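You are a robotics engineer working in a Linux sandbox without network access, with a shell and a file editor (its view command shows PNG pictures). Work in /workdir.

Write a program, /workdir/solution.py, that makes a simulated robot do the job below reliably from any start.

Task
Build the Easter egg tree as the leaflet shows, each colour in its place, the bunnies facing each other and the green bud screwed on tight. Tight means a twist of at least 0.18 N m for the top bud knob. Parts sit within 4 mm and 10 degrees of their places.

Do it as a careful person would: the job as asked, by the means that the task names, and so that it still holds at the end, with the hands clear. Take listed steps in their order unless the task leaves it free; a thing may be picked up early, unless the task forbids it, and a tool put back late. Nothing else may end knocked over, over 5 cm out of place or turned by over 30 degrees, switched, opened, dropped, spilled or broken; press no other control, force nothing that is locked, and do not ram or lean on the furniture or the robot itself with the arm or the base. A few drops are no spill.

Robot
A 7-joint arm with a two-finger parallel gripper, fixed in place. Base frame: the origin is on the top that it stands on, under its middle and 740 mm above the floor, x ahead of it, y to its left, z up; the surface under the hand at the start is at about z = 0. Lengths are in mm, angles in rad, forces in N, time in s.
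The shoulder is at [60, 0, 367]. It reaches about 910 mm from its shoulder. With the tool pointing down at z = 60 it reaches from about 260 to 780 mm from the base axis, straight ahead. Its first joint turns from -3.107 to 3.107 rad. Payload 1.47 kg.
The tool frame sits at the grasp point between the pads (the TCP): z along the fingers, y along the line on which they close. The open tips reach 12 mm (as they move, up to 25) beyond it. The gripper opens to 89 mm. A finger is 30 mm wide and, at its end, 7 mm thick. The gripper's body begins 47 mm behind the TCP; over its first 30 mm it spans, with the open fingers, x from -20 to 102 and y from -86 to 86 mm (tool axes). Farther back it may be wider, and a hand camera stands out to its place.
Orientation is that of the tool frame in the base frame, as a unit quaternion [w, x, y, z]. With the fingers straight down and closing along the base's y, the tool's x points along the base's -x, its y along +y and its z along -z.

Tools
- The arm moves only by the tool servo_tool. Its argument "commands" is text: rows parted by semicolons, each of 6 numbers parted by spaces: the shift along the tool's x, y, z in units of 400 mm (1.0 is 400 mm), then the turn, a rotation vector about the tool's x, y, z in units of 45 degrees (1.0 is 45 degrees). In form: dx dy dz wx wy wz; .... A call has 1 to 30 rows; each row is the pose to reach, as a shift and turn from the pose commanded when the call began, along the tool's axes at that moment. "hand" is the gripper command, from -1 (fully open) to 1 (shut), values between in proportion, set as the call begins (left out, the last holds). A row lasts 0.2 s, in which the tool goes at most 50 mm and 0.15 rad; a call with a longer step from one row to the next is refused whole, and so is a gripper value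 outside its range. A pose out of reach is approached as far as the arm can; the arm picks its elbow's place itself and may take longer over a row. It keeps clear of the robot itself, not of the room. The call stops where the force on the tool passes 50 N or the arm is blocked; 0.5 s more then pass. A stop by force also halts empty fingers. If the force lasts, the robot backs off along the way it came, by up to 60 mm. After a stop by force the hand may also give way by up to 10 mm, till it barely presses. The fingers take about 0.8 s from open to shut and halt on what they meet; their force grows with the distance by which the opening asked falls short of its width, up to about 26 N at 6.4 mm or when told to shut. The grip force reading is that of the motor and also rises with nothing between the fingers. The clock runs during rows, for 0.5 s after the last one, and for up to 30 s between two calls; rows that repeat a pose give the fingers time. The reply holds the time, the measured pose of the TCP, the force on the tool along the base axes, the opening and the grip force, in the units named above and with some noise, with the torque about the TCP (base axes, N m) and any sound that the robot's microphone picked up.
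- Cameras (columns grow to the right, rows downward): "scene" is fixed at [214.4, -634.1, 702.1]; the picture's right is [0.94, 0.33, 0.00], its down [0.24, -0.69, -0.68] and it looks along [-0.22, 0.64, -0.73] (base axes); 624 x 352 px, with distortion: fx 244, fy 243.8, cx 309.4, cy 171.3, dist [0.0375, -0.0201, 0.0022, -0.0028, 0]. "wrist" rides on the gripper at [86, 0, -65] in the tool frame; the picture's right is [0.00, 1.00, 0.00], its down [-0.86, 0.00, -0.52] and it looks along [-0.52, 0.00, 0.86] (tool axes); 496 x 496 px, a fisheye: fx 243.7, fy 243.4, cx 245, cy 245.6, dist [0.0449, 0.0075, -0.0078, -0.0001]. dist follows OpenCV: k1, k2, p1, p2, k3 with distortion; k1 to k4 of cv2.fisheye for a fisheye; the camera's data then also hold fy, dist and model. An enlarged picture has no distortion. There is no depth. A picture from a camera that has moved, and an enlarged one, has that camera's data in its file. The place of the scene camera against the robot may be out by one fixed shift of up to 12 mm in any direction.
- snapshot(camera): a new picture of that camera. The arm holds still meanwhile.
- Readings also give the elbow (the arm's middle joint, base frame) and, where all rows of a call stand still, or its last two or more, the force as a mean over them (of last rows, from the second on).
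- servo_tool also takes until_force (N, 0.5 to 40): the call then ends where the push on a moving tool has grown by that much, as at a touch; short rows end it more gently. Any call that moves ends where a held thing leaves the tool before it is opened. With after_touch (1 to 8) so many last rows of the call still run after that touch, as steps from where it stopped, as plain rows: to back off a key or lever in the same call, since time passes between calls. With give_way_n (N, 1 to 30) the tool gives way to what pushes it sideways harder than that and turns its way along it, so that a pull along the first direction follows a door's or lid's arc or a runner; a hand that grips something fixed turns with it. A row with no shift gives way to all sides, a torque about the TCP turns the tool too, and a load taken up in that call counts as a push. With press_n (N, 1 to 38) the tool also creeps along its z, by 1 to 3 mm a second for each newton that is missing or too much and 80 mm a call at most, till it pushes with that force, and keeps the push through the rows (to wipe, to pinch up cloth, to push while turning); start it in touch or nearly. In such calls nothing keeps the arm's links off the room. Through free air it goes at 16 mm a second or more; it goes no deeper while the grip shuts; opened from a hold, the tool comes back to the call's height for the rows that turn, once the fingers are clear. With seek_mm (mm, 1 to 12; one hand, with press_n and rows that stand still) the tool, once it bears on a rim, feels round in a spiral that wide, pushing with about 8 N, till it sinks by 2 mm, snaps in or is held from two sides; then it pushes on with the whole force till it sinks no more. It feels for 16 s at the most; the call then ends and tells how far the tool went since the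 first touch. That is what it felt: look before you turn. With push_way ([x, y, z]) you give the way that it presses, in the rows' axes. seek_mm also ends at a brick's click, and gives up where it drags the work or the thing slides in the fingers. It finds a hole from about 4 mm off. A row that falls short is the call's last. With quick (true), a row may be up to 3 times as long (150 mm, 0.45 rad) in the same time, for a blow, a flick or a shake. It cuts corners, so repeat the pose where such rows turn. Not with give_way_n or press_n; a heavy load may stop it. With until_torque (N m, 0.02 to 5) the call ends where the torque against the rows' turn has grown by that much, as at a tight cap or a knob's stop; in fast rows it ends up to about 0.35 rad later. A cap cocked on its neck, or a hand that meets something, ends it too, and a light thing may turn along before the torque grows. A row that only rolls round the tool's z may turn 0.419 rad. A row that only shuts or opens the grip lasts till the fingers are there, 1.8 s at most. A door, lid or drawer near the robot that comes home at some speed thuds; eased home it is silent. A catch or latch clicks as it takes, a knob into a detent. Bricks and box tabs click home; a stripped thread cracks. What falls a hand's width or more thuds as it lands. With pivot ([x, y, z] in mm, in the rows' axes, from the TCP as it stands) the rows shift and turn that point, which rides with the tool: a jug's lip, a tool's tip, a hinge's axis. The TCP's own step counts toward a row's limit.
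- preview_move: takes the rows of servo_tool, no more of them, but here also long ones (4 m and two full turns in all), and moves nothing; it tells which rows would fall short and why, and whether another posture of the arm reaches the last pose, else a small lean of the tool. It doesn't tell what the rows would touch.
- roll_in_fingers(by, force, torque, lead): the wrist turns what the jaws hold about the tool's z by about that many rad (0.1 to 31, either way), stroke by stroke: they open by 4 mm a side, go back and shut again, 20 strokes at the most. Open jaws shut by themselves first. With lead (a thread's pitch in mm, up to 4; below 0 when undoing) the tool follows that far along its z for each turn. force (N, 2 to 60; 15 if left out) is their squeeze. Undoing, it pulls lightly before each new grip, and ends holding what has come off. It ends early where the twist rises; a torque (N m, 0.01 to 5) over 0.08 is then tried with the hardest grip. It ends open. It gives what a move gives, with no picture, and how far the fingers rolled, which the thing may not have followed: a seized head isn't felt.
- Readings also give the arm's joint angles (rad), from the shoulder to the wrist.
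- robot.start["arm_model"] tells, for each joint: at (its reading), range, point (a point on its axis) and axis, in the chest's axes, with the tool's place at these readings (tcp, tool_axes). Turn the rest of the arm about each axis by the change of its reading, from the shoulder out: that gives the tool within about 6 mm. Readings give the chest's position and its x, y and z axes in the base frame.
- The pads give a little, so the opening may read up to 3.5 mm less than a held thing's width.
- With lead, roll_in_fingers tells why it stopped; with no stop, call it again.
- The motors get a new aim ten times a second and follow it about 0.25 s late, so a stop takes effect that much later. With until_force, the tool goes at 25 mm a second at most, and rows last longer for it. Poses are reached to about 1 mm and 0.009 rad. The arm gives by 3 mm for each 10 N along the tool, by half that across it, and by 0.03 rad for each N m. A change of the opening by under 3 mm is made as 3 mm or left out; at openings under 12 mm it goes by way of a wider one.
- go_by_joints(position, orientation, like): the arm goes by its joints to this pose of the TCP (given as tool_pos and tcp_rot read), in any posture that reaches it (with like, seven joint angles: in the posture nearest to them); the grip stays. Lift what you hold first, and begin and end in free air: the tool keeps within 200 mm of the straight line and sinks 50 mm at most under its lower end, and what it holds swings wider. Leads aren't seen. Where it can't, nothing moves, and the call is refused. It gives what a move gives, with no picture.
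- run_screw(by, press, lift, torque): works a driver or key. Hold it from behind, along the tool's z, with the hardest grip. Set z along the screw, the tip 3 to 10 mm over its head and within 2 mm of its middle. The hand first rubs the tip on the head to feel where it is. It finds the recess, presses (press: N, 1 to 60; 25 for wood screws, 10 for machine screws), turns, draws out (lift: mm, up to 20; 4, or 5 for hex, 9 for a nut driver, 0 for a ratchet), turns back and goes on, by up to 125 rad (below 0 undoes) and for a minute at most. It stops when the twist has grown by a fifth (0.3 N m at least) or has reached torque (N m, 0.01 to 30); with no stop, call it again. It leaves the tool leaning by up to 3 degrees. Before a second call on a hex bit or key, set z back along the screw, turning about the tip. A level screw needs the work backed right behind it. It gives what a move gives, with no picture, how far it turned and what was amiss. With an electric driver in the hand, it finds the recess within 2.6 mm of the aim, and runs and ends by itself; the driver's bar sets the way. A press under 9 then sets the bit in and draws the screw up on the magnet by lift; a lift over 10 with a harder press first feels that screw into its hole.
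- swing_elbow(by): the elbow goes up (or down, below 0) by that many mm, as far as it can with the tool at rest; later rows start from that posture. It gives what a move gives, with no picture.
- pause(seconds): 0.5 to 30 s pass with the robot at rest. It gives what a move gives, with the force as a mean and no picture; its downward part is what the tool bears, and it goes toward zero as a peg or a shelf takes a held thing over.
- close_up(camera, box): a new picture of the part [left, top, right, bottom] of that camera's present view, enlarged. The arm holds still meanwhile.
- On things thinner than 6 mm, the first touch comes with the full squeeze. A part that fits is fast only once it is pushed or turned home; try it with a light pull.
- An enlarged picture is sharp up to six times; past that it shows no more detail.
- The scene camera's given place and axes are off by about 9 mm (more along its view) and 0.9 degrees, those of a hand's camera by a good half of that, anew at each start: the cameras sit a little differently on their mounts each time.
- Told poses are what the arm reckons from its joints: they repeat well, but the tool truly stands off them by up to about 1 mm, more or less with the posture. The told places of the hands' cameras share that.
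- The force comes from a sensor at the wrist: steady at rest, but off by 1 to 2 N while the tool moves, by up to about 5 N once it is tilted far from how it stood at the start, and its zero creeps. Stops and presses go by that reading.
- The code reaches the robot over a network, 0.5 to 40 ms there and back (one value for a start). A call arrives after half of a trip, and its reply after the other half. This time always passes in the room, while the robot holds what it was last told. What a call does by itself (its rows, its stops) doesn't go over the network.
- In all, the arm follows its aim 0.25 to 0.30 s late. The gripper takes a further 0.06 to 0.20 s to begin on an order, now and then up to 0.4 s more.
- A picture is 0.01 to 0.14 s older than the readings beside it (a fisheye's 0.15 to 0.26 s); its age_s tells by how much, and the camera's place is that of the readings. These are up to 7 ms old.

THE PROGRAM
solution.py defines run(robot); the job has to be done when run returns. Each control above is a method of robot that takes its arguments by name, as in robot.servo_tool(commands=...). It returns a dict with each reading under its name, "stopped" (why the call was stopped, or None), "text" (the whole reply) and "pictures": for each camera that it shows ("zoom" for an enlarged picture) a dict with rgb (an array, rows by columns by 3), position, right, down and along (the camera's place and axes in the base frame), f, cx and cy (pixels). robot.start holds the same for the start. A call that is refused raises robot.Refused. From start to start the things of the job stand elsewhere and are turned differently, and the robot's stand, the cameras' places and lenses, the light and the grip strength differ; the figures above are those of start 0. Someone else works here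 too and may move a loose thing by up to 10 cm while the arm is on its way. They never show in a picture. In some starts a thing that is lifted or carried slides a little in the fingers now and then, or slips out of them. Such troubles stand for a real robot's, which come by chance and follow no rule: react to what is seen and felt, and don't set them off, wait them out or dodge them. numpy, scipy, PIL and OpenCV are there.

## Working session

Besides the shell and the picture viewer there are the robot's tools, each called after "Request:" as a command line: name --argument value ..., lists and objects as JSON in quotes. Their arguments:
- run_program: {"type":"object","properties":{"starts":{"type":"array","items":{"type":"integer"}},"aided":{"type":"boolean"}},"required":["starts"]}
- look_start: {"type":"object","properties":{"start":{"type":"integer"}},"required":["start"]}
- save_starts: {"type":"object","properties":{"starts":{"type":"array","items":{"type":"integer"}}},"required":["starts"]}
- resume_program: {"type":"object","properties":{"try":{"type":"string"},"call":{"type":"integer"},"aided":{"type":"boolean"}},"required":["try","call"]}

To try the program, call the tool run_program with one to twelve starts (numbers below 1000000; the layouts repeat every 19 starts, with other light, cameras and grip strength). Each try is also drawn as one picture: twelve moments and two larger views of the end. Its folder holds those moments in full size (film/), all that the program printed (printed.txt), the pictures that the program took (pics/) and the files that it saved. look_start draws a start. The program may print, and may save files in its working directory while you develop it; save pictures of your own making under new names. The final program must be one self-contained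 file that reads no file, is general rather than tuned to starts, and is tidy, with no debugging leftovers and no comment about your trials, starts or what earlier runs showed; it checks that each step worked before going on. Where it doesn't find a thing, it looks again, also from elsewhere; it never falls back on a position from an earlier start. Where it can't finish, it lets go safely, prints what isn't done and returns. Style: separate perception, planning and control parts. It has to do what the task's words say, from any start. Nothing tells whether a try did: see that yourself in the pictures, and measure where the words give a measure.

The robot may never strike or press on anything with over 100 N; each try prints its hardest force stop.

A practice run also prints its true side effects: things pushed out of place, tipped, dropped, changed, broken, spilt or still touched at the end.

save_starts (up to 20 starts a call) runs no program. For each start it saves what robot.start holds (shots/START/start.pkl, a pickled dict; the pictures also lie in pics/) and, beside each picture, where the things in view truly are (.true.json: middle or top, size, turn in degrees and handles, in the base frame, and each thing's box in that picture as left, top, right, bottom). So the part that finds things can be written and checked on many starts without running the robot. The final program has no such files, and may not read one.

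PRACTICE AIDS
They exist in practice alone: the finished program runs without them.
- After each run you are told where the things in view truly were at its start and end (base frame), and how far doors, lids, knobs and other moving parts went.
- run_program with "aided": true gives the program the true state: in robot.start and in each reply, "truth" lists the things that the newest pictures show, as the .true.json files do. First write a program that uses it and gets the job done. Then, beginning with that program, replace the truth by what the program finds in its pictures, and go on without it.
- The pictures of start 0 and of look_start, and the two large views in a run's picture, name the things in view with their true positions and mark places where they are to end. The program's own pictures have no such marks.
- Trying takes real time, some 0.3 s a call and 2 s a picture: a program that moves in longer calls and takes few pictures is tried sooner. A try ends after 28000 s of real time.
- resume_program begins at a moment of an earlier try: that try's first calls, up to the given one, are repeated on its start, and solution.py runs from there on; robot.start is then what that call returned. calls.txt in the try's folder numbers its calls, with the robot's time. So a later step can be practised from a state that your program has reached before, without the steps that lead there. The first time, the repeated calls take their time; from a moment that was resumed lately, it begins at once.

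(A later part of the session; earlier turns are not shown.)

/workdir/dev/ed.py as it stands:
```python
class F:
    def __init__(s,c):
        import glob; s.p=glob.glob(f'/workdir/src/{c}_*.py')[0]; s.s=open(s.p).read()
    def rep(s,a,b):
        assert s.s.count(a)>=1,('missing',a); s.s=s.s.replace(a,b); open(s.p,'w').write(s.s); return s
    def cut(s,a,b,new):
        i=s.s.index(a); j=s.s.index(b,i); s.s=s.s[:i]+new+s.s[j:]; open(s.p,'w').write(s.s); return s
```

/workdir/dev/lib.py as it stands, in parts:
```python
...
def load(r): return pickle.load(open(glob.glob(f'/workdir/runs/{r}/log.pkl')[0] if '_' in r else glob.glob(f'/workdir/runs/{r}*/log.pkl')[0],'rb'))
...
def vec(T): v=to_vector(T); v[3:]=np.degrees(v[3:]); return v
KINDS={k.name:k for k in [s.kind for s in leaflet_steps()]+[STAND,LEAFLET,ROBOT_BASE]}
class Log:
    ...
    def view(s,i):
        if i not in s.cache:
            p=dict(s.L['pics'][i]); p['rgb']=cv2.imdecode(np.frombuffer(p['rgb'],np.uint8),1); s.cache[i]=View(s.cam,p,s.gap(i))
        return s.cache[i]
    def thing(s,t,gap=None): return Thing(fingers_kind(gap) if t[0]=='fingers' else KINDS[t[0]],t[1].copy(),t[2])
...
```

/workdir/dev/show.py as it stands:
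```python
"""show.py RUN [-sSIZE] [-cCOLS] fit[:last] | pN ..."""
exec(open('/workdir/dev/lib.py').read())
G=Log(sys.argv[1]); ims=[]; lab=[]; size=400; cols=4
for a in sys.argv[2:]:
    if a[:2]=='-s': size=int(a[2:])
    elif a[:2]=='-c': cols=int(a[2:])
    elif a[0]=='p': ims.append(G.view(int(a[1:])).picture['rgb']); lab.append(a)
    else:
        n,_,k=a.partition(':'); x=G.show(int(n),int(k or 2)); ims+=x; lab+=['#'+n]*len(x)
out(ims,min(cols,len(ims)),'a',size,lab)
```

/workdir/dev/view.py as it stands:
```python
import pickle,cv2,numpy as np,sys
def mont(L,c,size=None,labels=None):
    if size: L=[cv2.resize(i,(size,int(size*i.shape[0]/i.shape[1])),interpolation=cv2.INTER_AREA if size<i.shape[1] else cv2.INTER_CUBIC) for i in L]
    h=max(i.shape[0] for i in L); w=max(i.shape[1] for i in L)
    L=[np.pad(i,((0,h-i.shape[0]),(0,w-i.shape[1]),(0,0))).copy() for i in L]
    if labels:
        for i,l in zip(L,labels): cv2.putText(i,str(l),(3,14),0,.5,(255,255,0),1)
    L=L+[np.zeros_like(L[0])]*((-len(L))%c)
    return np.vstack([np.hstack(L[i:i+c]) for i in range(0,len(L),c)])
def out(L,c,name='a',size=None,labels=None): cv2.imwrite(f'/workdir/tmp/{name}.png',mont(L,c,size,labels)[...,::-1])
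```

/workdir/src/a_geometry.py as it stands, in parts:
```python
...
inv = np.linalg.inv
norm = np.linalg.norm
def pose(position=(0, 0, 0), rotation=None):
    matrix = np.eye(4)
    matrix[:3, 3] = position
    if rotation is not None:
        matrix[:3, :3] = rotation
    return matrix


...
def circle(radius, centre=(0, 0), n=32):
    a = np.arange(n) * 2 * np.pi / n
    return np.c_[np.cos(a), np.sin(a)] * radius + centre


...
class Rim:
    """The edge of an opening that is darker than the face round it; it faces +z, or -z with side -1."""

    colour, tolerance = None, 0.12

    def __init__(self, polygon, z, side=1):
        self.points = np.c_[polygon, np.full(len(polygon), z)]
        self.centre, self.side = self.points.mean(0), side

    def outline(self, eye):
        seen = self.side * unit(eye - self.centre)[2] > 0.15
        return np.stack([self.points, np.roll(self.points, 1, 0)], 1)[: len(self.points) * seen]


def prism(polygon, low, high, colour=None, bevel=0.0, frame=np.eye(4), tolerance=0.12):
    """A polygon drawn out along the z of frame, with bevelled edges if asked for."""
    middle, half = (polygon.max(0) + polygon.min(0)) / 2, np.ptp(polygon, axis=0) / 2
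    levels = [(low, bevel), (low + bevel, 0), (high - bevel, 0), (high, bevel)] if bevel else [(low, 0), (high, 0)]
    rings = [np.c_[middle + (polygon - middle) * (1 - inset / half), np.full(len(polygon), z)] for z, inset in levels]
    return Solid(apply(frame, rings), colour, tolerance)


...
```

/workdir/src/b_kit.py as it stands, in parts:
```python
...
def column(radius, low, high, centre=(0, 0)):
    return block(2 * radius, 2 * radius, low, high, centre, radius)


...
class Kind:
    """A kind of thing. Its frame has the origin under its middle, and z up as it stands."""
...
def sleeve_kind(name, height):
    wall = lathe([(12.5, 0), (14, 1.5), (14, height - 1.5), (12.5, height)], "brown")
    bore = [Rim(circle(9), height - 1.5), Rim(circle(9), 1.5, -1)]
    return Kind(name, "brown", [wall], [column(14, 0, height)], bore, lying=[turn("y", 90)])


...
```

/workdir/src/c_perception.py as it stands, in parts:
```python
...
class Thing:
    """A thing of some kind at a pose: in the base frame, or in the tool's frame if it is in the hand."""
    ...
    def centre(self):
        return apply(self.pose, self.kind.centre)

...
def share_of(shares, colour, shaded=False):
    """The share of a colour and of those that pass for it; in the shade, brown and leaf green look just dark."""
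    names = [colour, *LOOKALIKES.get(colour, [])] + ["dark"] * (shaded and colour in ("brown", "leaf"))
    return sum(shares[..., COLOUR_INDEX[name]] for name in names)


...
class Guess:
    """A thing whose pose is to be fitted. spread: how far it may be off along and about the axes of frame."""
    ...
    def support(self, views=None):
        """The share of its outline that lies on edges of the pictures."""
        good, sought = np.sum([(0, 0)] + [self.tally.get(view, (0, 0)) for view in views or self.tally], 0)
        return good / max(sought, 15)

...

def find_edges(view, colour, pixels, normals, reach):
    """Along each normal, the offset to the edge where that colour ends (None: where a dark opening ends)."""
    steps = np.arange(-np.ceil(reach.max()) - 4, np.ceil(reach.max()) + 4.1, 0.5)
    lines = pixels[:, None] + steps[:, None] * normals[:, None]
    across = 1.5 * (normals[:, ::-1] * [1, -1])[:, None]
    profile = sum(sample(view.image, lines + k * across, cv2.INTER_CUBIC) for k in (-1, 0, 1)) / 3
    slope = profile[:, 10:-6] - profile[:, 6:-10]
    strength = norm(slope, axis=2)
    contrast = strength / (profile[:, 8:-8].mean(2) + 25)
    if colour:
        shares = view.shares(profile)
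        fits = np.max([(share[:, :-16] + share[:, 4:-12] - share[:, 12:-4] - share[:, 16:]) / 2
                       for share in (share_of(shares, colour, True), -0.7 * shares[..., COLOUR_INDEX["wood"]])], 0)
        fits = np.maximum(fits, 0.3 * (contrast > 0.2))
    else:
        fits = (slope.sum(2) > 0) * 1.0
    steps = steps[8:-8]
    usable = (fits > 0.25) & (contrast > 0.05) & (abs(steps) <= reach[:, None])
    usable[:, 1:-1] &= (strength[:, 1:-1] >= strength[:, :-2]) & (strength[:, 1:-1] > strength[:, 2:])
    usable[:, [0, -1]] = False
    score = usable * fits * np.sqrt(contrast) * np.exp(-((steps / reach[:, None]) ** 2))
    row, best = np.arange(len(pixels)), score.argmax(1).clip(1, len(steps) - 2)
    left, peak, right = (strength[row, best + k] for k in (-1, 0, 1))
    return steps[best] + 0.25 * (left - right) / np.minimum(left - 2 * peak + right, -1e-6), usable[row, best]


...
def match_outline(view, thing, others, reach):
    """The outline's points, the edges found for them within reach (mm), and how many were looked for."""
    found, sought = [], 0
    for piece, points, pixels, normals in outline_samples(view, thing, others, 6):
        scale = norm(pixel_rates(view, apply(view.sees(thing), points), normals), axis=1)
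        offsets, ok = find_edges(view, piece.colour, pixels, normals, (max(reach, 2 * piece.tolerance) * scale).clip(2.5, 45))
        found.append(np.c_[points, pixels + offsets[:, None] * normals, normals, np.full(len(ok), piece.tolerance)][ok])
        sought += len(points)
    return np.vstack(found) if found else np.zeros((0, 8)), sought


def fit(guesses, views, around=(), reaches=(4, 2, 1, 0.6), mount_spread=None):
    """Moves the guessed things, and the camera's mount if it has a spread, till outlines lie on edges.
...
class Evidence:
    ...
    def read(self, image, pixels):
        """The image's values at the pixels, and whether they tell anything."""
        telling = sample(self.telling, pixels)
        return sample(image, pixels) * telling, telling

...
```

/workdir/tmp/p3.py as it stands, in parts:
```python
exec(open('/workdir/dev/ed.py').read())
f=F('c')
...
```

```bash
cd /workdir; cat dev/lib.py; cat dev/suffix.py; cat dev/n; cat tmp/e15.py; cat tmp/e14.py; cat tmp/e9.py; dev/n 049_start9 | tail -30
```

```text
import glob,pickle,sys,time
sys.path.insert(0,'/workdir/dev')
for f in sorted(glob.glob('/workdir/src/[a-f]_*.py')): exec(compile(open(f).read(),f,'exec'))
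from view import out
np.set_printoptions(precision=2,suppress=True,linewidth=170)
PAL=np.array([[200,170,120],[255,140,0],[110,50,20],[230,100,60],[255,0,0],[255,255,255],[120,200,100],[0,110,0],[60,120,255],[150,60,220],[255,130,190],[255,255,0],[0,0,0],[170,90,70]],float)
def classes(v): return (v.shares(v.image)@PAL).astype(np.uint8)
def load(r): return pickle.load(open(glob.glob(f'/workdir/runs/{r}/log.pkl')[0] if '_' in r else glob.glob(f'/workdir/runs/{r}*/log.pkl')[0],'rb'))
def draw(v,things,around=()):
    im=v.picture['rgb'].copy()
    for t in things:
        o=[a for a in around if a is not t]+([] if t.kind.name=='fingers' else [Thing(fingers_kind(v.gap),UPRIGHT,True)])
        for pc,X,u,n in outline_samples(v,t,o,5):
            for p in u: cv2.circle(im,tuple((p*16).astype(int)),10,(0,255,255),-1,cv2.LINE_AA,4)
    return im
def vec(T): v=to_vector(T); v[3:]=np.degrees(v[3:]); return v
KINDS={k.name:k for k in [s.kind for s in leaflet_steps()]+[STAND,LEAFLET,ROBOT_BASE]}
class Log:
    def __init__(s,r):
        s.L=load(r); s.cam=Camera(); s.cache={}; s.fits=s.L['fits']; s.calls=s.L['calls']; s.cam.wood=s.fits[-1]['wood']; s.cam.error=s.fits[-1]['error']
    def gap(s,i):
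        for n,k,r,t in s.calls[:s.L['pics'][i]['call']][::-1]:
            if 'finger_gap' in r: return r['finger_gap']
        return 88.9
    def view(s,i):
        if i not in s.cache:
            p=dict(s.L['pics'][i]); p['rgb']=cv2.imdecode(np.frombuffer(p['rgb'],np.uint8),1); s.cache[i]=View(s.cam,p,s.gap(i))
        return s.cache[i]
    def thing(s,t,gap=None): return Thing(fingers_kind(gap) if t[0]=='fingers' else KINDS[t[0]],t[1].copy(),t[2])
    def show(s,n,last=2):
        f=s.fits[n]; s.cam.error=f['error']; around=[s.thing(t) for t in f['around']]
        return [draw(s.view(i),[s.thing(g['thing'],gap) for g in f['guesses'] if not g['views'] or i in g['views']],around) for i,gap in f['views'][-last:]]
def scene_at(G,call=None):
    st=G.L['states'][call or max(G.L['states'])]; s=Scene(); s.table=Table(*st['table']); s.leaflet=Thing(LEAFLET,st['leaflet']); s.stand=Thing(STAND,st['stand']); G.cam.error=st['error']
    s.steps=leaflet_steps(); s.loose=[Thing(KINDS[n],p) for n,p,_ in st['loose']]; s.built={s.steps[i]:Thing(s.steps[i].kind,p) for i,p in st['built'].items()}; return s


# ---- DEV LOGGING (not in the final file)
import pickle, time, traceback, os, sys
np.set_printoptions(precision=1, suppress=True, linewidth=170)
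LOG = dict(calls=[], pics=[], fits=[], notes=[], states={})
def _vec(T): v = to_vector(T); v[3:] = np.degrees(v[3:]); return v
def note(*a):
    LOG['notes'].append('[%d] ' % len(LOG['calls']) + ' '.join(str(x) for x in a))
USUAL = ('stops so far', 'out of reach, approached as far as the arm can: row 1', 'clock', 'tool_pos', 'tcp_rot', 'contact_force', 'ft_torque', 'finger_gap', 'grip_force', 'joint', 'elbow', 'chest', 'mean force', 'stopped', 'fingers rolled', 'strokes')
class Recorder:
    def __init__(s, robot): s.r = robot; s.start = robot.start; s.Refused = robot.Refused
    def __getattr__(s, name):
        def call(**kw):
            t = time.time(); reply = getattr(s.r, name)(**kw)
            for k, p in reply.get('pictures', {}).items():
                p['index'] = len(LOG['pics']); LOG['pics'].append({**p, 'rgb': cv2.imencode('.png', p['rgb'])[1].tobytes(), 'call': len(LOG['calls']) + 1})
            LOG['calls'].append((name, kw, {k: v for k, v in reply.items() if k != 'pictures'}, time.time() - t))
            if name not in ('snapshot', 'close_up', 'preview_move'):
                odd = [l for l in reply['text'].split('\n') if not l.startswith(USUAL)]
                if odd: note('ODD', odd)
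            return reply
        return call
_fit = fit
def _th(t): return (t.kind.name, t.pose.copy(), t.in_hand)
def fit(guesses, views, around=(), reaches=(4, 2, 1, 0.6), mount_spread=None):
    e0 = views[0].camera.error if views else None
    _fit(guesses, views, around, reaches, mount_spread)
    who = sys._getframe(1).f_code.co_name
    LOG['fits'].append(dict(who=who, call=len(LOG['calls']), views=[(v.picture['index'], v.gap) for v in views], around=[_th(t) for t in [*around, *(views[-1].hand[1:] if views else [])] if all(t is not g.thing for g in guesses)],
        reaches=reaches, e0=e0, error=views[0].camera.error, wood=views[0].camera.wood,
        guesses=[dict(thing=_th(g.thing), first=g.first, frame=g.frame, spread=g.spread, support=g.support(), views=g.views and [v.picture['index'] for v in g.views]) for g in guesses]))
    g = guesses[-1]
    if sys._getframe(2).f_code.co_name not in ('find_loose', 'confirm') and who != 'find_loose':
        d = _vec(inv(g.frame) @ g.thing.pose @ inv(g.first) @ g.frame); wide = who in ('attempt', 'track_branch')
        note(' #%d' % (len(LOG['fits']) - 1), who, g.thing.kind.name, d, 's%.2f' % g.support(), '!' * bool(not wide and who not in ('find_fixtures', 'calibrate') and (g.support() < 0.7 or norm(d[:3]) > (4.5 if who == 'locate' else 2.5))))
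_presence = presence
def presence(view, thing, others):
    r = _presence(view, thing, others)
    if r is not None: note(' #p%d presence' % view.picture['index'], thing.kind.name, '%.2f' % r, '')
    return r
def _wrap(cls, name, after=None):
    f = getattr(cls, name)
    def g(self, *a, **k):
        try: r = f(self, *a, **k)
        except Trouble as e:
            if not getattr(e, 'noted', 0): e.noted = 1; note('TROUBLE in', name, e)
            raise
        if after: after(self, r, *a, **k)
        return r
    setattr(cls, name, g)
def _state(job):
    s = job.scene
    return dict(table=(s.table.frame, s.table.half), leaflet=s.leaflet.pose, stand=s.stand.pose, loose=[_th(t) for t in s.loose], built={job.steps.index(k): t.pose for k, t in s.built.items()},
                error=job.arm.camera.error, wood=job.arm.camera.wood, offset=job.arm.offset, held=job.arm.held and _th(job.arm.held), grip_gap=job.arm.grip_gap, release_gap=job.arm.release_gap, tight=job.bud_is_tight)
def _keep(job, *a, **k): LOG['states'][len(LOG['calls'])] = _state(job)
KINDS = {k.name: k for k in [s.kind for s in leaflet_steps()] + [STAND, LEAFLET, ROBOT_BASE]}
def restore(job, st):
    s = job.scene; s.table = Table(*st['table']); s.leaflet = Thing(LEAFLET, st['leaflet']); s.stand = Thing(STAND, st['stand'])
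    s.loose = [Thing(KINDS[n], p) for n, p, _ in st['loose']]; s.built = {job.steps[i]: Thing(job.steps[i].kind, p) for i, p in st['built'].items()}
    job.arm.camera.error, job.arm.camera.wood, job.arm.camera.calibrated = st['error'], st['wood'], True; job.bud_is_tight = st.get('tight', False)
    if st.get('held'): job.arm.held, job.arm.grip_gap = Thing(KINDS[st['held'][0]], st['held'][1], True), st['grip_gap']; job.arm.release_gap = st.get('release_gap', st['grip_gap'] + 10)
def _chosen(job, t, *a, **k):
    if t: note('plan', t.part.kind.name, '' if t.part.upright else 'LYING', 'c%.1f' % t.cost, 'hold', t.hold.point, np.round(to_polar(t.start @ t.grasp)[:5]).astype(int), np.round(to_polar(t.goal @ t.grasp)[:5]).astype(int), '!' * bool(t.cost > 12))
    else: note('plan none of', len(a[0]))
_wrap(Job, 'choose', _chosen)
_wrap(Job, 'look_round', lambda j, r: (note('LOOKED mount', _vec(j.arm.camera.error), 'found', len(j.scene.loose), 'of', len(j.missing()), [t.kind.name for t in j.scene.loose if not t.upright]), _keep(j)))
_wrap(Job, 'build', lambda j, r, s: (note('BUILT', s.kind.name, ''), _keep(j)))
_wrap(Job, 'take', lambda j, r, t: note('taken gap', j.arm.gap, ''))
_wrap(Job, 'work')
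_wrap(Job, 'inspect')
_wrap(Job, 'put_down', lambda j, r, g: (note('PUT DOWN', j.scene.loose[-1].kind.name), _keep(j)))
_wrap(Arm, 'feel', lambda a, r, way, steps, force, **k: note('feel', force, r, a.tool[:3, 3], a.force, '!' * (force > 5)))
_wrap(Arm, 'twist', lambda a, r: note('twist %.3f' % r, 'grip', max(c[2].get('grip_force', 0) for c in LOG['calls'][-5:])))
_wrap(Job, 'insert', lambda j, r, s: note('home', (inv(j.scene.seat(s)) @ j.arm.tool @ j.arm.held.pose)[:3, 3], ''))
_wrap(Arm, 'command', lambda a, r, name, **k: name != 'servo_tool' and note(name, r, a.told, LOG['calls'][-1][2].get('fingers rolled', ''), '' if name != 'roll_in_fingers' else '.'))
_track_held = Scene.track_held
def _track(self, held, views, play):
    first = held.pose; r = _track_held(self, held, views, play); d = _vec(held.pose @ inv(first)); m = norm(apply(held.pose, held.kind.centre) - apply(first, held.kind.centre))
    if m > 1.2 or norm(d[3:]) > 3 or r < 0.7: note('SLID', held.kind.name, '%.1f mm %.1f deg s%.2f' % (m, norm(d[3:]), r))
    return r
Scene.track_held = _track
_wrap(Scene, 'track_branch', lambda s, r, step, v: note('branch', step.kind.name, _vec(inv(s.seat(step)) @ s.built[step].pose), 's%.2f' % r, '!' * bool(r < 0.7)))
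_wrap(Scene, 'doubts', lambda s, r, v: r and note('DOUBTS', [x.kind.name for x in r]))
_wrap(Job, 'unwind' if 0 else 'free_hand')
if RESUME:
    _look = Job.look_round
    def _first(j): restore(j, RESUME); _keep(j); Job.look_round = _look
    Job.look_round = _first
def run(robot):
    t0 = time.time(); job = None
    try:
        job = Job(Recorder(robot)); DEV_HOOK(job)
    except Exception as e:
        note('EXC', traceback.format_exc()[-700:] if not isinstance(e, Trouble) else e); print(LOG['notes'][-1])
    try: _keep(job)
    except Exception: pass
    print('%d calls %d pics %.0fs (robot %.0fs)' % (len(LOG['calls']), len(LOG['pics']), time.time() - t0, sum(c[3] for c in LOG['calls'])))
    pickle.dump(LOG, open('log.pkl', 'wb')); open('notes.txt', 'w').write('\n'.join(LOG['notes']) + '\n')

_free_run = Space.free_run
def _fr(self, joints, tools):
    r = _free_run(self, joints, tools)
    if r < len(tools): note('CUT', r, 'of', len(tools), joints, '!')
    return r
Space.free_run = _fr
_stand_move = stand_move
def stand_move(scene, steps, worth):
    r = _stand_move(scene, steps, worth)
    if r: note('MOVE STAND', r[0][:2, 3] - scene.stand.pose[:2, 3], _vec(inv(scene.stand.pose) @ r[0])[5].round(), '!')
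    return r
_wrap(Job, 'place_stand', _keep)
#!/bin/bash
# short notes of runs: only flagged lines
for f in /workdir/runs/$1*/notes.txt; do echo "== $f" | sed 's#/workdir/runs/##;s#/notes.txt##'; grep -v ' $\|plan none\|heard: thud\| confirm ' $f | cut -c1-170; done
exec(open('/workdir/dev/lib.py').read())
G=Log('049_start9'); ims=[G.view(G.fits[103]['views'][-1][0]).picture['rgb']]+G.show(103,1)+G.show(108,1)+G.show(109,1)
G=Log('047_start5'); n=[i for i,f in enumerate(G.fits) if f['who']=='attempt' and f['guesses'][0]['thing'][0]=='short sleeve' and f['call']>380]
ims+=[G.view(G.fits[n[0]]['views'][-1][0]).picture['rgb']]+G.show(n[0],1)+G.show(n[1],1)+G.show(n[-1],1)
out([(np.clip(i/255.,0,1)**0.6*255).astype(np.uint8) for i in ims],4,'a',400)
exec(open('/workdir/dev/lib.py').read())
G=Log('049_start9'); s=scene_at(G,954); part=next(p for p in s.loose if p.kind is BUD); sp=Space(s.things(part),s.table)
print(part.pose.round(2), s.table.margin(part.centre), s.leaflet.pose[:3,3])
spots=sp.free_spots(BUD,part.centre); print(spots)
for name,sp2 in (('all',sp),('no table',Space(s.things(part),None))):
  for cost,hold,grasp,starts in grasps(part,waiting_poses(BUD,spots[0],0)[0],TABLE_TILTS):
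    t=starts[0]@grasp; j=likely_posture(t); print(name,round(cost,1),to_polar(t).round(),len(list(ways_in(sp2,starts,grasp,31.2))),round(sp2.clearance(t,44),1),j if j is None else round(sp2.arm_clearance(j)))
exec(open('/workdir/dev/lib.py').read())
for r in sys.argv[1:]:
    G=Log(r); s=scene_at(G,min(G.L['states'])); t=time.time(); s0=stand_strain(s,s.steps,s.stand.pose); t1=time.time()-t
    m=stand_move(s,s.steps,-100)
    print(r,round(s0),round(t1,1),round(time.time()-t),m and (round(stand_strain(s,s.steps,m[0])),(m[0]-s.stand.pose)[:2,3].round(),vec(inv(s.stand.pose)@m[0])[5].round(),[p.kind.name for p in in_the_way(s.loose,stand_sweep(s.stand.pose,m[0]))]),flush=True)
[292] SLID short sleeve 3.8 mm 4.2 deg s0.68
[293] TROUBLE in build the short sleeve sits too badly in the hand
[302] PUT DOWN short sleeve
[371] LOOKED mount [-3.7 -0.7 -5.9  0.4 -0.  -0.4] found 15 of 15 ['bud']
[375] plan short sleeve  c12.8 hold (0, 0, 15) [ 18 401  27 102  63] [ 36 304  49 126  63] !
[400] SLID short sleeve 0.0 mm 0.0 deg s0.69
[417] plan long branch  c15.6 hold (40, 0, 7.5) [  53  579   30 -142  -25] [ 40 335  76  17 -25] !
[623] ODD ["out of reach, approached as far as the arm can: row 3 (row 3: the arm would meet the robot's body; short by 7.0 mm and 0.07 rad)"]
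[623] TROUBLE in build a move fell short
[626] TROUBLE in command a move was refused: it found no way there; nothing moved
[640] PUT DOWN long sleeve
[682] LOOKED mount [-3.7 -0.7 -5.9  0.4 -0.  -0.4] found 9 of 9 ['bud']
[912] TROUBLE in build no bud can be brought to its place
[954]  #438 sits tulip [ 0.4 -0.3  3.  -2.1 -1.5  0. ] s0.89 !
[954] LOOKED mount [-3.7 -0.7 -5.9  0.4 -0.  -0.4] found 3 of 3 ['bud']
[954] TROUBLE in build no bud can be brought to its place
[1036]  #471 sits tulip [ 0.4 -0.4  3.8 -0.6 -1.4  0. ] s0.90 !
[1036] LOOKED mount [-3.7 -0.7 -5.9  0.4 -0.  -0.4] found 3 of 3 ['bud']
[1036] TROUBLE in build no bud can be brought to its place
[1118] LOOKED mount [-3.7 -0.7 -5.9  0.4 -0.  -0.4] found 3 of 3 ['bud']
[1118] TROUBLE in build no bud can be brought to its place
[1205] LOOKED mount [-3.7 -0.7 -5.9  0.4 -0.  -0.4] found 3 of 3 ['bud']
[1205] TROUBLE in build no bud can be brought to its place
[1288]  #567 sits tulip [ 0.2 -0.3  2.7 -0.4 -1.2 -0. ] s0.90 !
[1288] LOOKED mount [-3.7 -0.7 -5.9  0.4 -0.  -0.4] found 3 of 3 ['bud']
[1288] TROUBLE in build no bud can be brought to its place
[1370] LOOKED mount [-3.7 -0.7 -5.9  0.4 -0.  -0.4] found 3 of 3 ['bud']
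[1370] TROUBLE in build no bud can be brought to its place
[1456] LOOKED mount [-3.7 -0.7 -5.9  0.4 -0.  -0.4] found 3 of 3 ['bud']
[1456] TROUBLE in build no bud can be brought to its place
```

```bash
cd /workdir; python3 tmp/e15.py; grep -n "" runs/049_start9/notes.txt | sed -n 60,110p | cut -c1-150
```

```text
60:[193]  #78 attempt white bunny [-1.6 -0.2  0.8  0.2 -2.2  0.1] s0.86 
61:[193]  #79 track_stand stand [ 0.1 -0.4  0.2  0.   0.  -0.1] s0.97 
62:[196]  #80 attempt white bunny [-0. -0. -0.  0. -0.  0.] s0.86 
63:[196]  #81 attempt white bunny [-1.3 -0.1  0.7  0.2 -1.9  0.2] s0.88 
64:[196]  #82 track_stand stand [-0.1 -0.1  0.   0.   0.   0.1] s0.97 
65:[202] feel 3 True [298.  290.   63.4] [-0.2 -0.6  0.5] 
66:[202] home [-1.  -0.6  0.9] 
67:[206]  #p77 presence white bunny 0.71 
68:[206]  #p78 presence white bunny 0.69 
69:[206]  #83 sits white bunny [ 0.9  1.8  2.4 -0.6  0.3  0.4] s0.96 !
70:[206] BUILT white bunny 
71:[210] plan brown bunny  c10.5 hold (3, 0, 36) [ -4 303  49 -53 -12] [ 45 202  63  13 -12] 
72:[215]  #84 locate brown bunny [ 0.1  0.6 -0.  -0.1 -0.   0.5] s0.83 
73:[220]  #85 locate brown bunny [-0.2  0.3 -0.3 -0.1 -0.1 -0.2] s0.88 
74:[223]  #86 attempt brown bunny [ 0.  -0.  -0.  -0.3 -0.3 -0. ] s0.97 
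75:[223]  #87 attempt brown bunny [-0.2 -0.   0.1 -0.3 -0.6 -0. ] s0.97 
76:[223] taken gap 14.4 
77:[229]  #88 attempt brown bunny [-0. -0. -0. -0. -0.  0.] s0.95 
78:[229]  #89 attempt brown bunny [-0.3 -0.3  0.1  0.3 -0.7 -0.5] s0.98 
79:[229]  #90 track_stand stand [-0.3 -0.4  0.1 -0.  -0.   0.2] s1.00 
80:[232]  #91 attempt brown bunny [-0. -0. -0. -0. -0.  0.] s0.78 
81:[232]  #92 attempt brown bunny [ 0.5 -0.  -0.7 -0.3 -0.7  0.1] s0.84 
82:[232]  #93 track_stand stand [-0.1  0.1  0.  -0.   0.  -0.1] s1.00 
83:[235] feel 3 True [203.2 142.3  63.8] [ 0.2 -0.2 -0.1] 
84:[235] home [-0.7  0.4  1. ] 
85:[239]  #p87 presence brown bunny 0.96 
86:[239]  #p88 presence brown bunny 0.98 
87:[239]  #94 sits brown bunny [-0.6 -0.4  1.   0.  -0.2  0.4] s0.96 
88:[239] BUILT brown bunny 
89:[239] plan none of 0
90:[243] plan short sleeve  c0.2 hold (0, 0, 15) [ 93 408  29 -18 -12] [ -5 492  30 -40 -12] 
91:[248]  #95 locate short sleeve [-0.3  0.7 -0.1  0.1  0.  -0. ] s0.98 
92:[251]  #96 locate short sleeve [ 0.   0.   0.   0.1 -0.1  0. ] s0.91 
93:[254]  #97 attempt short sleeve [ 0.4  0.1  0.4 -0.2  0.6  0. ] s1.00 
94:[254]  #98 attempt short sleeve [ 0.4  0.1  0.4 -0.3  1.4 -0. ] s1.00 
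95:[254] taken gap 26.8 
96:[259]  #99 attempt short sleeve [0. 0. 0. 0. 0. 0.] s1.00 
97:[259]  #100 attempt short sleeve [-0.1  0.1  0.2 -0.2  0.6 -0. ] s1.00 
98:[262] feel 2.5 True [551.2 -45.2  29.1] [ 0.  -0.3  0.3] 
99:[264] PUT DOWN short sleeve
100:[268] plan short sleeve  c12.4 hold (0, 0, 15) [ -6 491  27  96  63] [ 36 302  49 111  63] !
101:[272] swing_elbow None [539.8 -71.6 115.3]  
102:[275]  #101 locate short sleeve [ 0.8 -0.4  0.2 -0.   0.  -0. ] s0.85 
103:[281]  #102 locate short sleeve [-0.  -0.  -0.1 -0.1  0.  -0. ] s0.85 
104:[284]  #103 attempt short sleeve [0.  0.1 0.  0.3 0.2 0. ] s0.74 
105:[284]  #104 attempt short sleeve [ 0.5 -0.   0.9  0.6  1.2  0. ] s0.77 
106:[284] taken gap 27.2 
107:[289]  #105 attempt short sleeve [-0.  0.  0.  0.  0.  0.] s0.69 
108:[289]  #106 attempt short sleeve [ 1.9 -0.1  3.9  0.3  4.4  0. ] s0.76 
109:[289] SLID short sleeve 0.0 mm 0.0 deg s0.69
110:[289]  #107 track_stand stand [ 0.4  0.9  0.2 -0.   0.  -0.5] s0.94 
```

View /workdir/tmp/a.png

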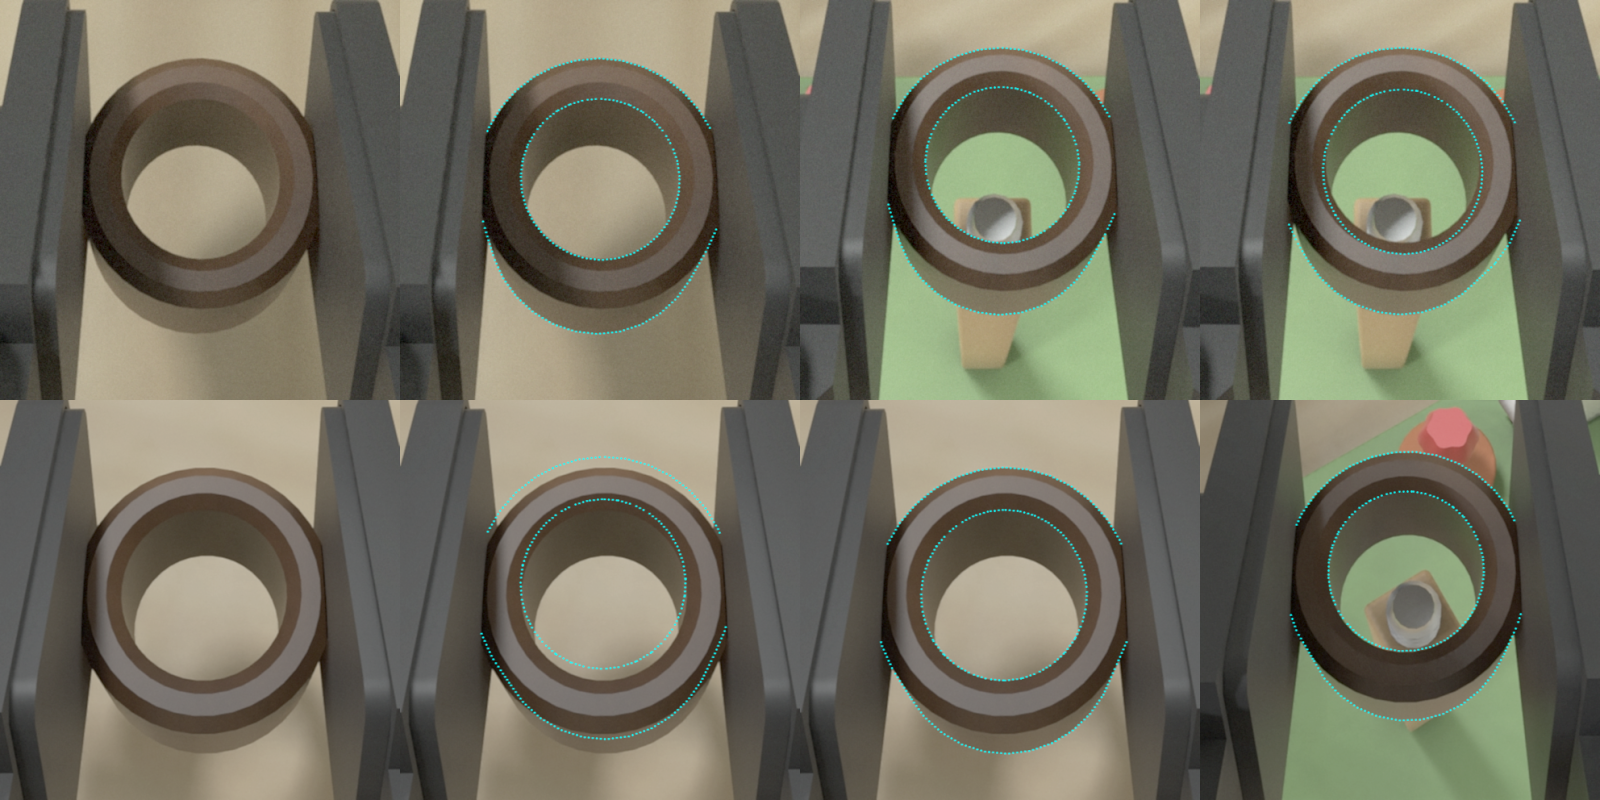

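```bash
cd /workdir; cat > tmp/s1.py <<'EOF'
exec(open('/workdir/dev/lib.py').read())
import collections
rows=[]
for r in sys.argv[2:]:
    G=Log(r)
    for n,f in enumerate(G.fits):
        g=f['guesses'][0]
        if 'sleeve' in g['thing'][0] and f['who'] in('attempt','locate') and f['call']>100:
            if f['who']=='locate' and len(f['views'])>3: continue
            G.cam.error=f['error']; th=Thing(KINDS[g['thing'][0]],g['first'].copy(),g['thing'][2])
            views=[G.view(i) for i,_ in f['views']]
            gu=Guess(th,np.r_[g['spread'][:3],np.degrees(g['spread'][3:])],g['frame'])
            fit([gu],views,[G.thing(t) for t in f['around']],f['reaches'])
            d=vec(inv(gu.frame)@th.pose@inv(gu.first)@gu.frame)
            rows.append((r,n,f['who'],g['thing'][0],len(f['reaches']),gu.support(views[-1:]),d))
pickle.dump(rows,open(f'/workdir/tmp/s1_{sys.argv[1]}.pkl','wb'))
EOF
RUNS="049_start9 049_start10 049_start14 047_start5 047_start11"
time python3 tmp/s1.py old $RUNS
python3 - <<'EOF'
exec(open('/workdir/dev/ed.py').read())
F('a').rep('''    colour, tolerance = None, 0.12

    def __init__(self, polygon, z, side=1):''','''    colour, tolerance, dark = None, 0.12, True

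    def __init__(self, polygon, z, side=1):''').rep('''def prism(polygon''','''class Bore:
    """A round hole right through a part, along z: its near edge shows, and its far edge where one can look through."""

    colour, tolerance, dark = None, 0.12, False

    def __init__(self, radius, low, high):
        self.radius, self.rims = radius, [Rim(circle(radius), high), Rim(circle(radius), low, -1)]
        self.centre = np.array([0, 0, (low + high) / 2])

    def outline(self, eye):
        near, far = self.rims if eye[2] > self.centre[2] else self.rims[::-1]
        ends, far_ends = near.outline(eye), np.stack([far.points, np.roll(far.points, 1, 0)], 1)
        if not len(ends):
            return ends
        in_mouth = eye + (far_ends - eye) * (near.centre[2] - eye[2]) / (far.centre[2] - eye[2])
        return np.r_[ends, far_ends[(norm(in_mouth[..., :2], axis=2) < self.radius - 0.5).all(1)]]


def prism(polygon''')
F('b').rep('''    bore = [Rim(circle(9), height - 1.5), Rim(circle(9), 1.5, -1)]
    return Kind(name, "brown", [wall], [column(14, 0, height)], bore, lying''','''    return Kind(name, "brown", [wall], [column(14, 0, height)], [Bore(9, 1.5, height - 1.5)], lying''')
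F('c').rep('''def find_edges(view, colour, pixels, normals, reach):
    """Along each normal, the offset to the edge where that colour ends (None: where a dark opening ends)."""''','''def find_edges(view, piece, pixels, normals, reach):
    """Along each normal, the offset to the edge where the colour of a piece, or an opening, ends."""''').rep('''    if colour:
        shares = view.shares(profile)''','''    if piece.colour:
        shares = view.shares(profile)''').rep("share_of(shares, colour, True), -0.7","share_of(shares, piece.colour, True), -0.7").rep("fits = (slope.sum(2) > 0) * 1.0","fits = np.where(slope.sum(2) > 0, 1.0, 1.0 - piece.dark)").rep("find_edges(view, piece.colour, pixels","find_edges(view, piece, pixels")
EOF
time python3 tmp/s1.py new $RUNS
cat > tmp/s2.py <<'EOF'
import pickle,sys,numpy as np
np.set_printoptions(precision=1,suppress=True,linewidth=170)
a,b=[pickle.load(open(f'/workdir/tmp/s1_{k}.pkl','rb')) for k in sys.argv[1:3]]
for x,y in zip(a,b):
    if min(x[5],y[5])<0.8 or np.linalg.norm(x[6][:3]-y[6][:3])>0.7: print(x[0][4:],x[1],x[2],x[3][:5],x[4],'%.2f %.2f'%(x[5],y[5]),x[6],y[6])
print(len(a),np.mean([x[5] for x in a]),np.mean([x[5] for x in b]))
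EOF
python3 tmp/s2.py old new | tail -70
```

```text
start5 356 attempt long  4 0.49 0.93 [ -0.2   0.    0.5  -0.4 -10.5   0. ] [ -0.    0.1   0.    0.2 -12.    0. ]
start5 357 attempt long  4 0.35 0.70 [ -0.3   0.1   1.4   0.1 -13.3  -0. ] [ -0.3   0.1   0.9   0.2 -21.8   0. ]
start5 358 attempt long  4 0.48 0.61 [2.1 0.  4.  0.2 9.3 0.1] [ 2.3  0.1  4.2 -0.   4.3 -0. ]
start5 359 attempt long  4 0.59 0.76 [ 1.   0.   4.  -0.  -2.3  0. ] [ 1.1  0.   3.8 -0.5  1.2 -0. ]
start5 360 attempt long  4 0.58 0.93 [-0.   0.   4.5  0.  -3.2  0. ] [-0.   0.   5.   0.2  0.   0. ]
start5 361 attempt long  4 0.56 0.93 [ -1.1   0.    5.3   0.2 -11.    0. ] [ -1.1   0.    4.9   0.2 -12.    0. ]
start5 362 attempt long  4 0.32 0.72 [ 1.  -0.   0.8  0.1 -7.1 -0. ] [ -2.2   0.    5.2  -0.1 -22.4   0. ]
start5 363 attempt long  4 0.49 0.42 [ 2.6 -0.   3.1  0.   8.1 -0.1] [ 2.1  0.   3.  -0.3  4.  -0. ]
start5 364 attempt long  4 0.59 0.73 [ 0.9  0.1  9.  -0.1 -1.4  0. ] [ 1.4  0.1  8.8 -0.4  3.2 -0. ]
start5 365 attempt long  4 0.57 0.93 [-0.5  0.   9.   0.  -6.1  0. ] [-0.   0.  10.   0.2  0.   0. ]
start5 366 attempt long  4 0.48 0.93 [ -1.9   0.1   9.8  -0.1 -10.9   0. ] [ -2.1   0.    9.8   0.2 -12.    0. ]
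start5 367 attempt long  4 0.33 0.72 [ 0.2 -0.1  4.8  0.  -8.9 -0. ] [ -4.1   0.1   9.8  -0.2 -22.5   0. ]
start5 368 attempt long  5 0.59 0.93 [ 0.1 -0.4 -0.1  1.7 -1.7  0.2] [-0.   0.1  0.   8.2  0.  -0.2]
start5 369 attempt long  5 0.59 0.93 [ 0.1  0.5  0.  -3.3 -1.2 -1. ] [-0.   0.1  0.1 -7.8  0.  -0.3]
start5 370 attempt long  5 0.57 0.93 [ 0.1  0.7 -0.   0.1 -0.6  0.4] [0.  0.7 0.  0.2 0.  0.4]
start5 371 attempt long  5 0.57 0.93 [ 0.1 -0.6 -0.1  0.  -0.9 -0.6] [ 0.  -0.6  0.   0.2  0.  -0.4]
start5 372 attempt long  2 0.60 0.96 [-0. -0. -0.  0. -0. -0.] [-0. -0. -0.  0.  0. -0.]
start5 373 attempt long  4 0.62 0.96 [-0.1 -0.   0.   0.2  0.9 -0. ] [-0.  -0.1 -0.1  0.2  0.1 -0. ]
start5 374 attempt long  4 0.31 0.63 [ 1.7 -0.  -6.   0.1 -3.1 -0. ] [ 1.8 -0.2  0.  -0.4  4.6 -0.2]
start5 375 attempt long  4 0.59 0.75 [ 1.2 -0.  -1.1  0.2 -2.1 -0.1] [ 0.9  0.  -1.3  1.1  2.3  0.1]
start5 376 attempt long  4 0.62 0.96 [-0.1 -0.   0.1  0.2  1.1  0. ] [-0.  -0.1 -0.2  0.2  0.1 -0.1]
start5 377 attempt long  4 0.50 0.69 [-0.2 -0.1  0.2 -0.4 -8.   0.1] [-1.  -0.   2.6  1.2 -3.1 -0. ]
start5 378 attempt long  4 0.35 0.58 [-1.3  0.2  6.8  0.2 -1.6  0.1] [-1.6 -0.1  5.4 -1.3 -8.   0. ]
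start5 379 attempt long  4 0.38 0.66 [ 1.6 -0.1 -3.   0.3  1.7  0. ] [ 2.2 -0.1  4.5  0.5  6.2  0. ]
start5 380 attempt long  4 0.60 0.75 [ 1.  -0.1  3.9  0.1 -2.2  0.1] [ 1.1 -0.1  3.7  1.2  2.2  0.1]
start5 381 attempt long  4 0.63 0.96 [-0.  -0.1  4.6  0.1 -0.6  0. ] [-0.  -0.1  4.8  0.2  0.1 -0. ]
start5 382 attempt long  4 0.38 0.69 [ 0.2  0.2  1.9 -0.5 -5.9 -0.1] [-1.2 -0.1  7.3  0.1 -2.8 -0.1]
start5 383 attempt long  4 0.36 0.59 [-1.1  0.1  9.8 -0.4 -2.5  0.1] [-2.3 -0.1  9.8 -1.4 -8.3  0.1]
start5 384 attempt long  4 0.45 0.42 [ 2.5 -0.1  2.3 -0.3  7.8  0.1] [ 2.3 -0.1  3.1 -0.   5.2  0. ]
start5 385 attempt long  4 0.59 0.74 [ 0.8 -0.1  8.8 -0.2 -2.2 -0. ] [ 1.3 -0.2  8.6  1.1  2.3  0.1]
start5 386 attempt long  4 0.61 0.96 [-0.2 -0.1  9.3  0.  -2.2  0. ] [-0.  -0.1  9.8  0.2  0.1 -0. ]
start5 387 attempt long  4 0.37 0.69 [ 0.1 -0.1  6.   0.3 -4.9 -0. ] [-1.3 -0.1 12.1  0.1 -2.7 -0.1]
start5 388 attempt long  4 0.35 0.67 [-0.9  0.2 12.2 -1.4 -3.6  0.3] [-2.   0.  13.5 -1.  -5.3  0.2]
start5 389 attempt long  5 0.61 0.86 [-0.  -0.1 -0.2  6.8  0.3 -0.4] [ 0.  -0.5 -0.4  2.9 -0.3 -0.6]
start5 390 attempt long  5 0.62 0.96 [ 0.   0.1 -0.1 -4.4 -0.4  0.8] [-0.   0.1 -0.1 -7.8  0.2 -1.4]
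start5 391 attempt long  5 0.61 0.97 [-0.1  0.6  0.   0.6  0.8  0.9] [ 0.   0.8 -0.2  0.2  0.1 -1.9]
start5 392 attempt long  5 0.61 0.96 [-0.  -0.6  0.   1.   0.6 -1.5] [-0.  -0.6 -0.1  0.2  0.  -1.6]
start5 394 attempt long  2 0.59 0.96 [-0. -0. -0.  0. -0. -0.] [-0. -0. -0.  0.  0. -0.]
start5 395 attempt long  4 0.58 0.94 [-0.  -0.  -0.1  0.2  0.4 -0. ] [-0.  -0.1 -0.2  0.3  0.  -0. ]
start5 396 attempt long  4 0.38 0.67 [ 1.7 -0.1 -7.7 -0.4 -1.1 -0.1] [ 1.7 -0.1 -0.1  0.4  5.7  0.1]
start5 397 attempt long  4 0.57 0.81 [ 1.2 -0.  -1.1  0.2 -2.1 -0.1] [ 1.   0.1 -1.2  1.5  1.5  0.2]
start5 398 attempt long  4 0.57 0.95 [-0.1 -0.  -0.1  0.2  0.5  0. ] [-0.  -0.1 -0.2  0.3  0.  -0. ]
start5 399 attempt long  4 0.58 0.74 [ -0.1  -0.1  -0.    0.1 -11.2  -0.1] [-0.7 -0.1  1.6 -0.3 -4.8 -0. ]
start5 400 attempt long  4 0.35 0.51 [-0.3  0.1  3.7 -0.4 -1.3  0.1] [-0.6 -0.1  3.3 -0.1 -1.5 -0. ]
start5 401 attempt long  4 0.41 0.42 [ 1.6 -0.1 -3.3 -0.   0.4 -0. ] [ 1.8 -0.1 -2.2  0.1  2.6 -0. ]
start5 402 attempt long  4 0.58 0.81 [ 1.  -0.1  3.9 -0.2 -2.2 -0. ] [ 1.1 -0.1  3.7 -0.2  4.8 -0. ]
start5 403 attempt long  4 0.58 0.95 [ 0.  -0.1  4.6  0.2 -0.7  0. ] [-0.  -0.1  4.8  0.3  0.  -0. ]
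start5 404 attempt long  4 0.48 0.73 [-1.  -0.   5.2 -0.6 -9.5  0. ] [-1.1 -0.1  6.6 -0.4 -4.8 -0. ]
start5 405 attempt long  4 0.36 0.52 [ 0.2  0.1  7.4 -0.4 -0.1  0.1] [-0.5 -0.2  7.7  0.  -1.1 -0.1]
start5 406 attempt long  4 0.42 0.43 [ 2.3 -0.   0.9 -0.6  7.2 -0. ] [ 1.9 -0.1  2.2 -0.3  1.8 -0.1]
start5 407 attempt long  4 0.44 0.82 [ 0.6  0.2  3.8 -0.5 -4.2 -0. ] [ 1.5 -0.1  8.7 -0.3  4.7 -0. ]
start5 408 attempt long  4 0.56 0.95 [-0.1 -0.1  9.3  0.1 -1.8 -0. ] [-0.  -0.1  9.8  0.3  0.  -0. ]
start5 409 attempt long  4 0.42 0.74 [ 0.7 -0.1  3.8  0.1 -5.2 -0.1] [-1.6 -0.2 11.2  0.9 -5.4 -0.1]
start5 410 attempt long  4 0.36 0.58 [ 0.1  0.2 11.  -1.  -1.6  0.2] [-0.5 -0.1 11.8 -0.2 -0.9 -0. ]
start5 411 attempt long  5 0.60 0.87 [-0.  -0.  -0.2  7.4 -0.2 -1. ] [-0.1 -0.3 -0.2  5.1  0.5 -0. ]
start5 412 attempt long  5 0.59 0.86 [ 0.   0.3 -0.1 -4.4 -0.3 -1.1] [ 0.4  0.6 -0.5 -0.5 -4.3 -0.7]
start5 413 attempt long  5 0.58 0.95 [-0.   0.8 -0.   1.   0.6 -0.4] [ 0.   0.8 -0.2  0.3  0.  -2.1]
start5 414 attempt long  5 0.58 0.95 [ 0.  -0.6 -0.2  0.9 -0.1 -0.8] [ 0.  -0.6 -0.1  0.2  0.1 -1.3]
start5 471 attempt long  4 0.95 0.91 [-0.3  0.1  0.  -0.3 -0.8  0. ] [ 3.6  0.  -1.7 -0.5  2.5  0. ]
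start11 98 attempt short 4 0.82 0.97 [ 0.2  0.1  1.1 -0.4  0.9  0. ] [-0.3  0.1  0.3 -0.5 -0.4 -0. ]
start11 99 attempt short 2 0.76 0.98 [-0. -0.  0. -0.  0. -0.] [-0.  0.  0. -0.  0. -0.]
start11 100 attempt short 4 0.78 0.95 [ 1.3 -0.   2.4 -0.   3.4  0.1] [-0.3  0.1 -0.3 -0.5 -0.4 -0.1]
start11 102 attempt short 2 0.75 0.97 [-0. -0.  0. -0.  0. -0.] [-0. -0.  0. -0.  0. -0.]
start11 103 attempt short 4 0.83 0.78 [ 1.3  0.   2.4 -0.3  3.3  0.1] [-0.6  0.  -2.1 -0.5  5.7 -0.1]
start11 199 attempt long  2 0.80 0.99 [-0.1  0.1 -0.  -0.  -0.1  0. ] [-0.1  0.1 -0.1 -0.1  0.1  0. ]
start11 200 attempt long  4 0.79 0.98 [ 0.1  0.1 -0.3  0.  -3.2  0. ] [-0.1  0.1 -0.1 -0.1  0.1  0. ]
start11 201 attempt long  2 0.73 0.99 [-0. -0. -0.  0. -0. -0.] [-0. -0. -0. -0.  0. -0.]
start11 202 attempt long  4 0.75 0.99 [ 0.3 -0.  -0.5  0.1 -4.7  0.1] [-0.  -0.1 -0.3 -0.1  0.1 -0. ]
start11 205 attempt long  4 0.80 0.98 [ 0.4 -0.1 -0.6  0.2 -5.8  0.1] [-0.  -0.1 -0.3 -0.1  0.1  0. ]
266 0.6863341558379182 0.8578947469734732
real	0m17.963s
user	0m17.708s
sys	0m0.396s

real	0m18.441s
user	0m18.298s
sys	0m0.304s
```

```bash
cd /workdir; cat > tmp/s2.py <<'EOF'
import pickle,sys,numpy as np
np.set_printoptions(precision=1,suppress=True,linewidth=170)
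a,b=[pickle.load(open(f'/workdir/tmp/s1_{k}.pkl','rb')) for k in sys.argv[1:3]]
for x,y in zip(a,b):
    if (x[2]=='locate' or x[4]==2) and (y[5]<0.85 or np.linalg.norm(x[6][:3]-y[6][:3])>0.5): print(x[0][4:],x[1],x[2],x[3][:5],x[4],'%.2f %.2f'%(x[5],y[5]),x[6],y[6])
EOF
python3 tmp/s2.py old new | tail -40; python3 dev/show.py 049_start10 -s400 -c4 207 208 
```

```text
start9 111 attempt short 2 0.80 0.79 [ 0. -0. -0. -0.  0. -0.] [ 0. -0. -0. -0. -0. -0.]
start10 208 locate long  2 0.04 0.07 [-0.1 -0.1  0.   0.  -0.   0. ] [-0.1 -0.   0.1 -0.   0.  -0. ]
start5 185 locate short 2 0.85 0.85 [ 0.3  0.  -0.1  0.1 -0.  -0. ] [ 0.3 -0.  -0.1  0.1 -0.  -0. ]
start5 192 attempt short 2 0.17 0.93 [-0.1 -0.1 -0.  -0.1  0.6 -0. ] [ 1.   0.  -0.2  0.  -0.5 -0. ]
start5 213 attempt short 2 0.44 0.75 [-0.  0.  0. -0.  0.  0.] [-0. -0.  0. -0.  0. -0.]
start5 235 attempt short 2 0.43 0.73 [ 0. -0. -0. -0. -0. -0.] [ 0. -0. -0. -0. -0. -0.]
```

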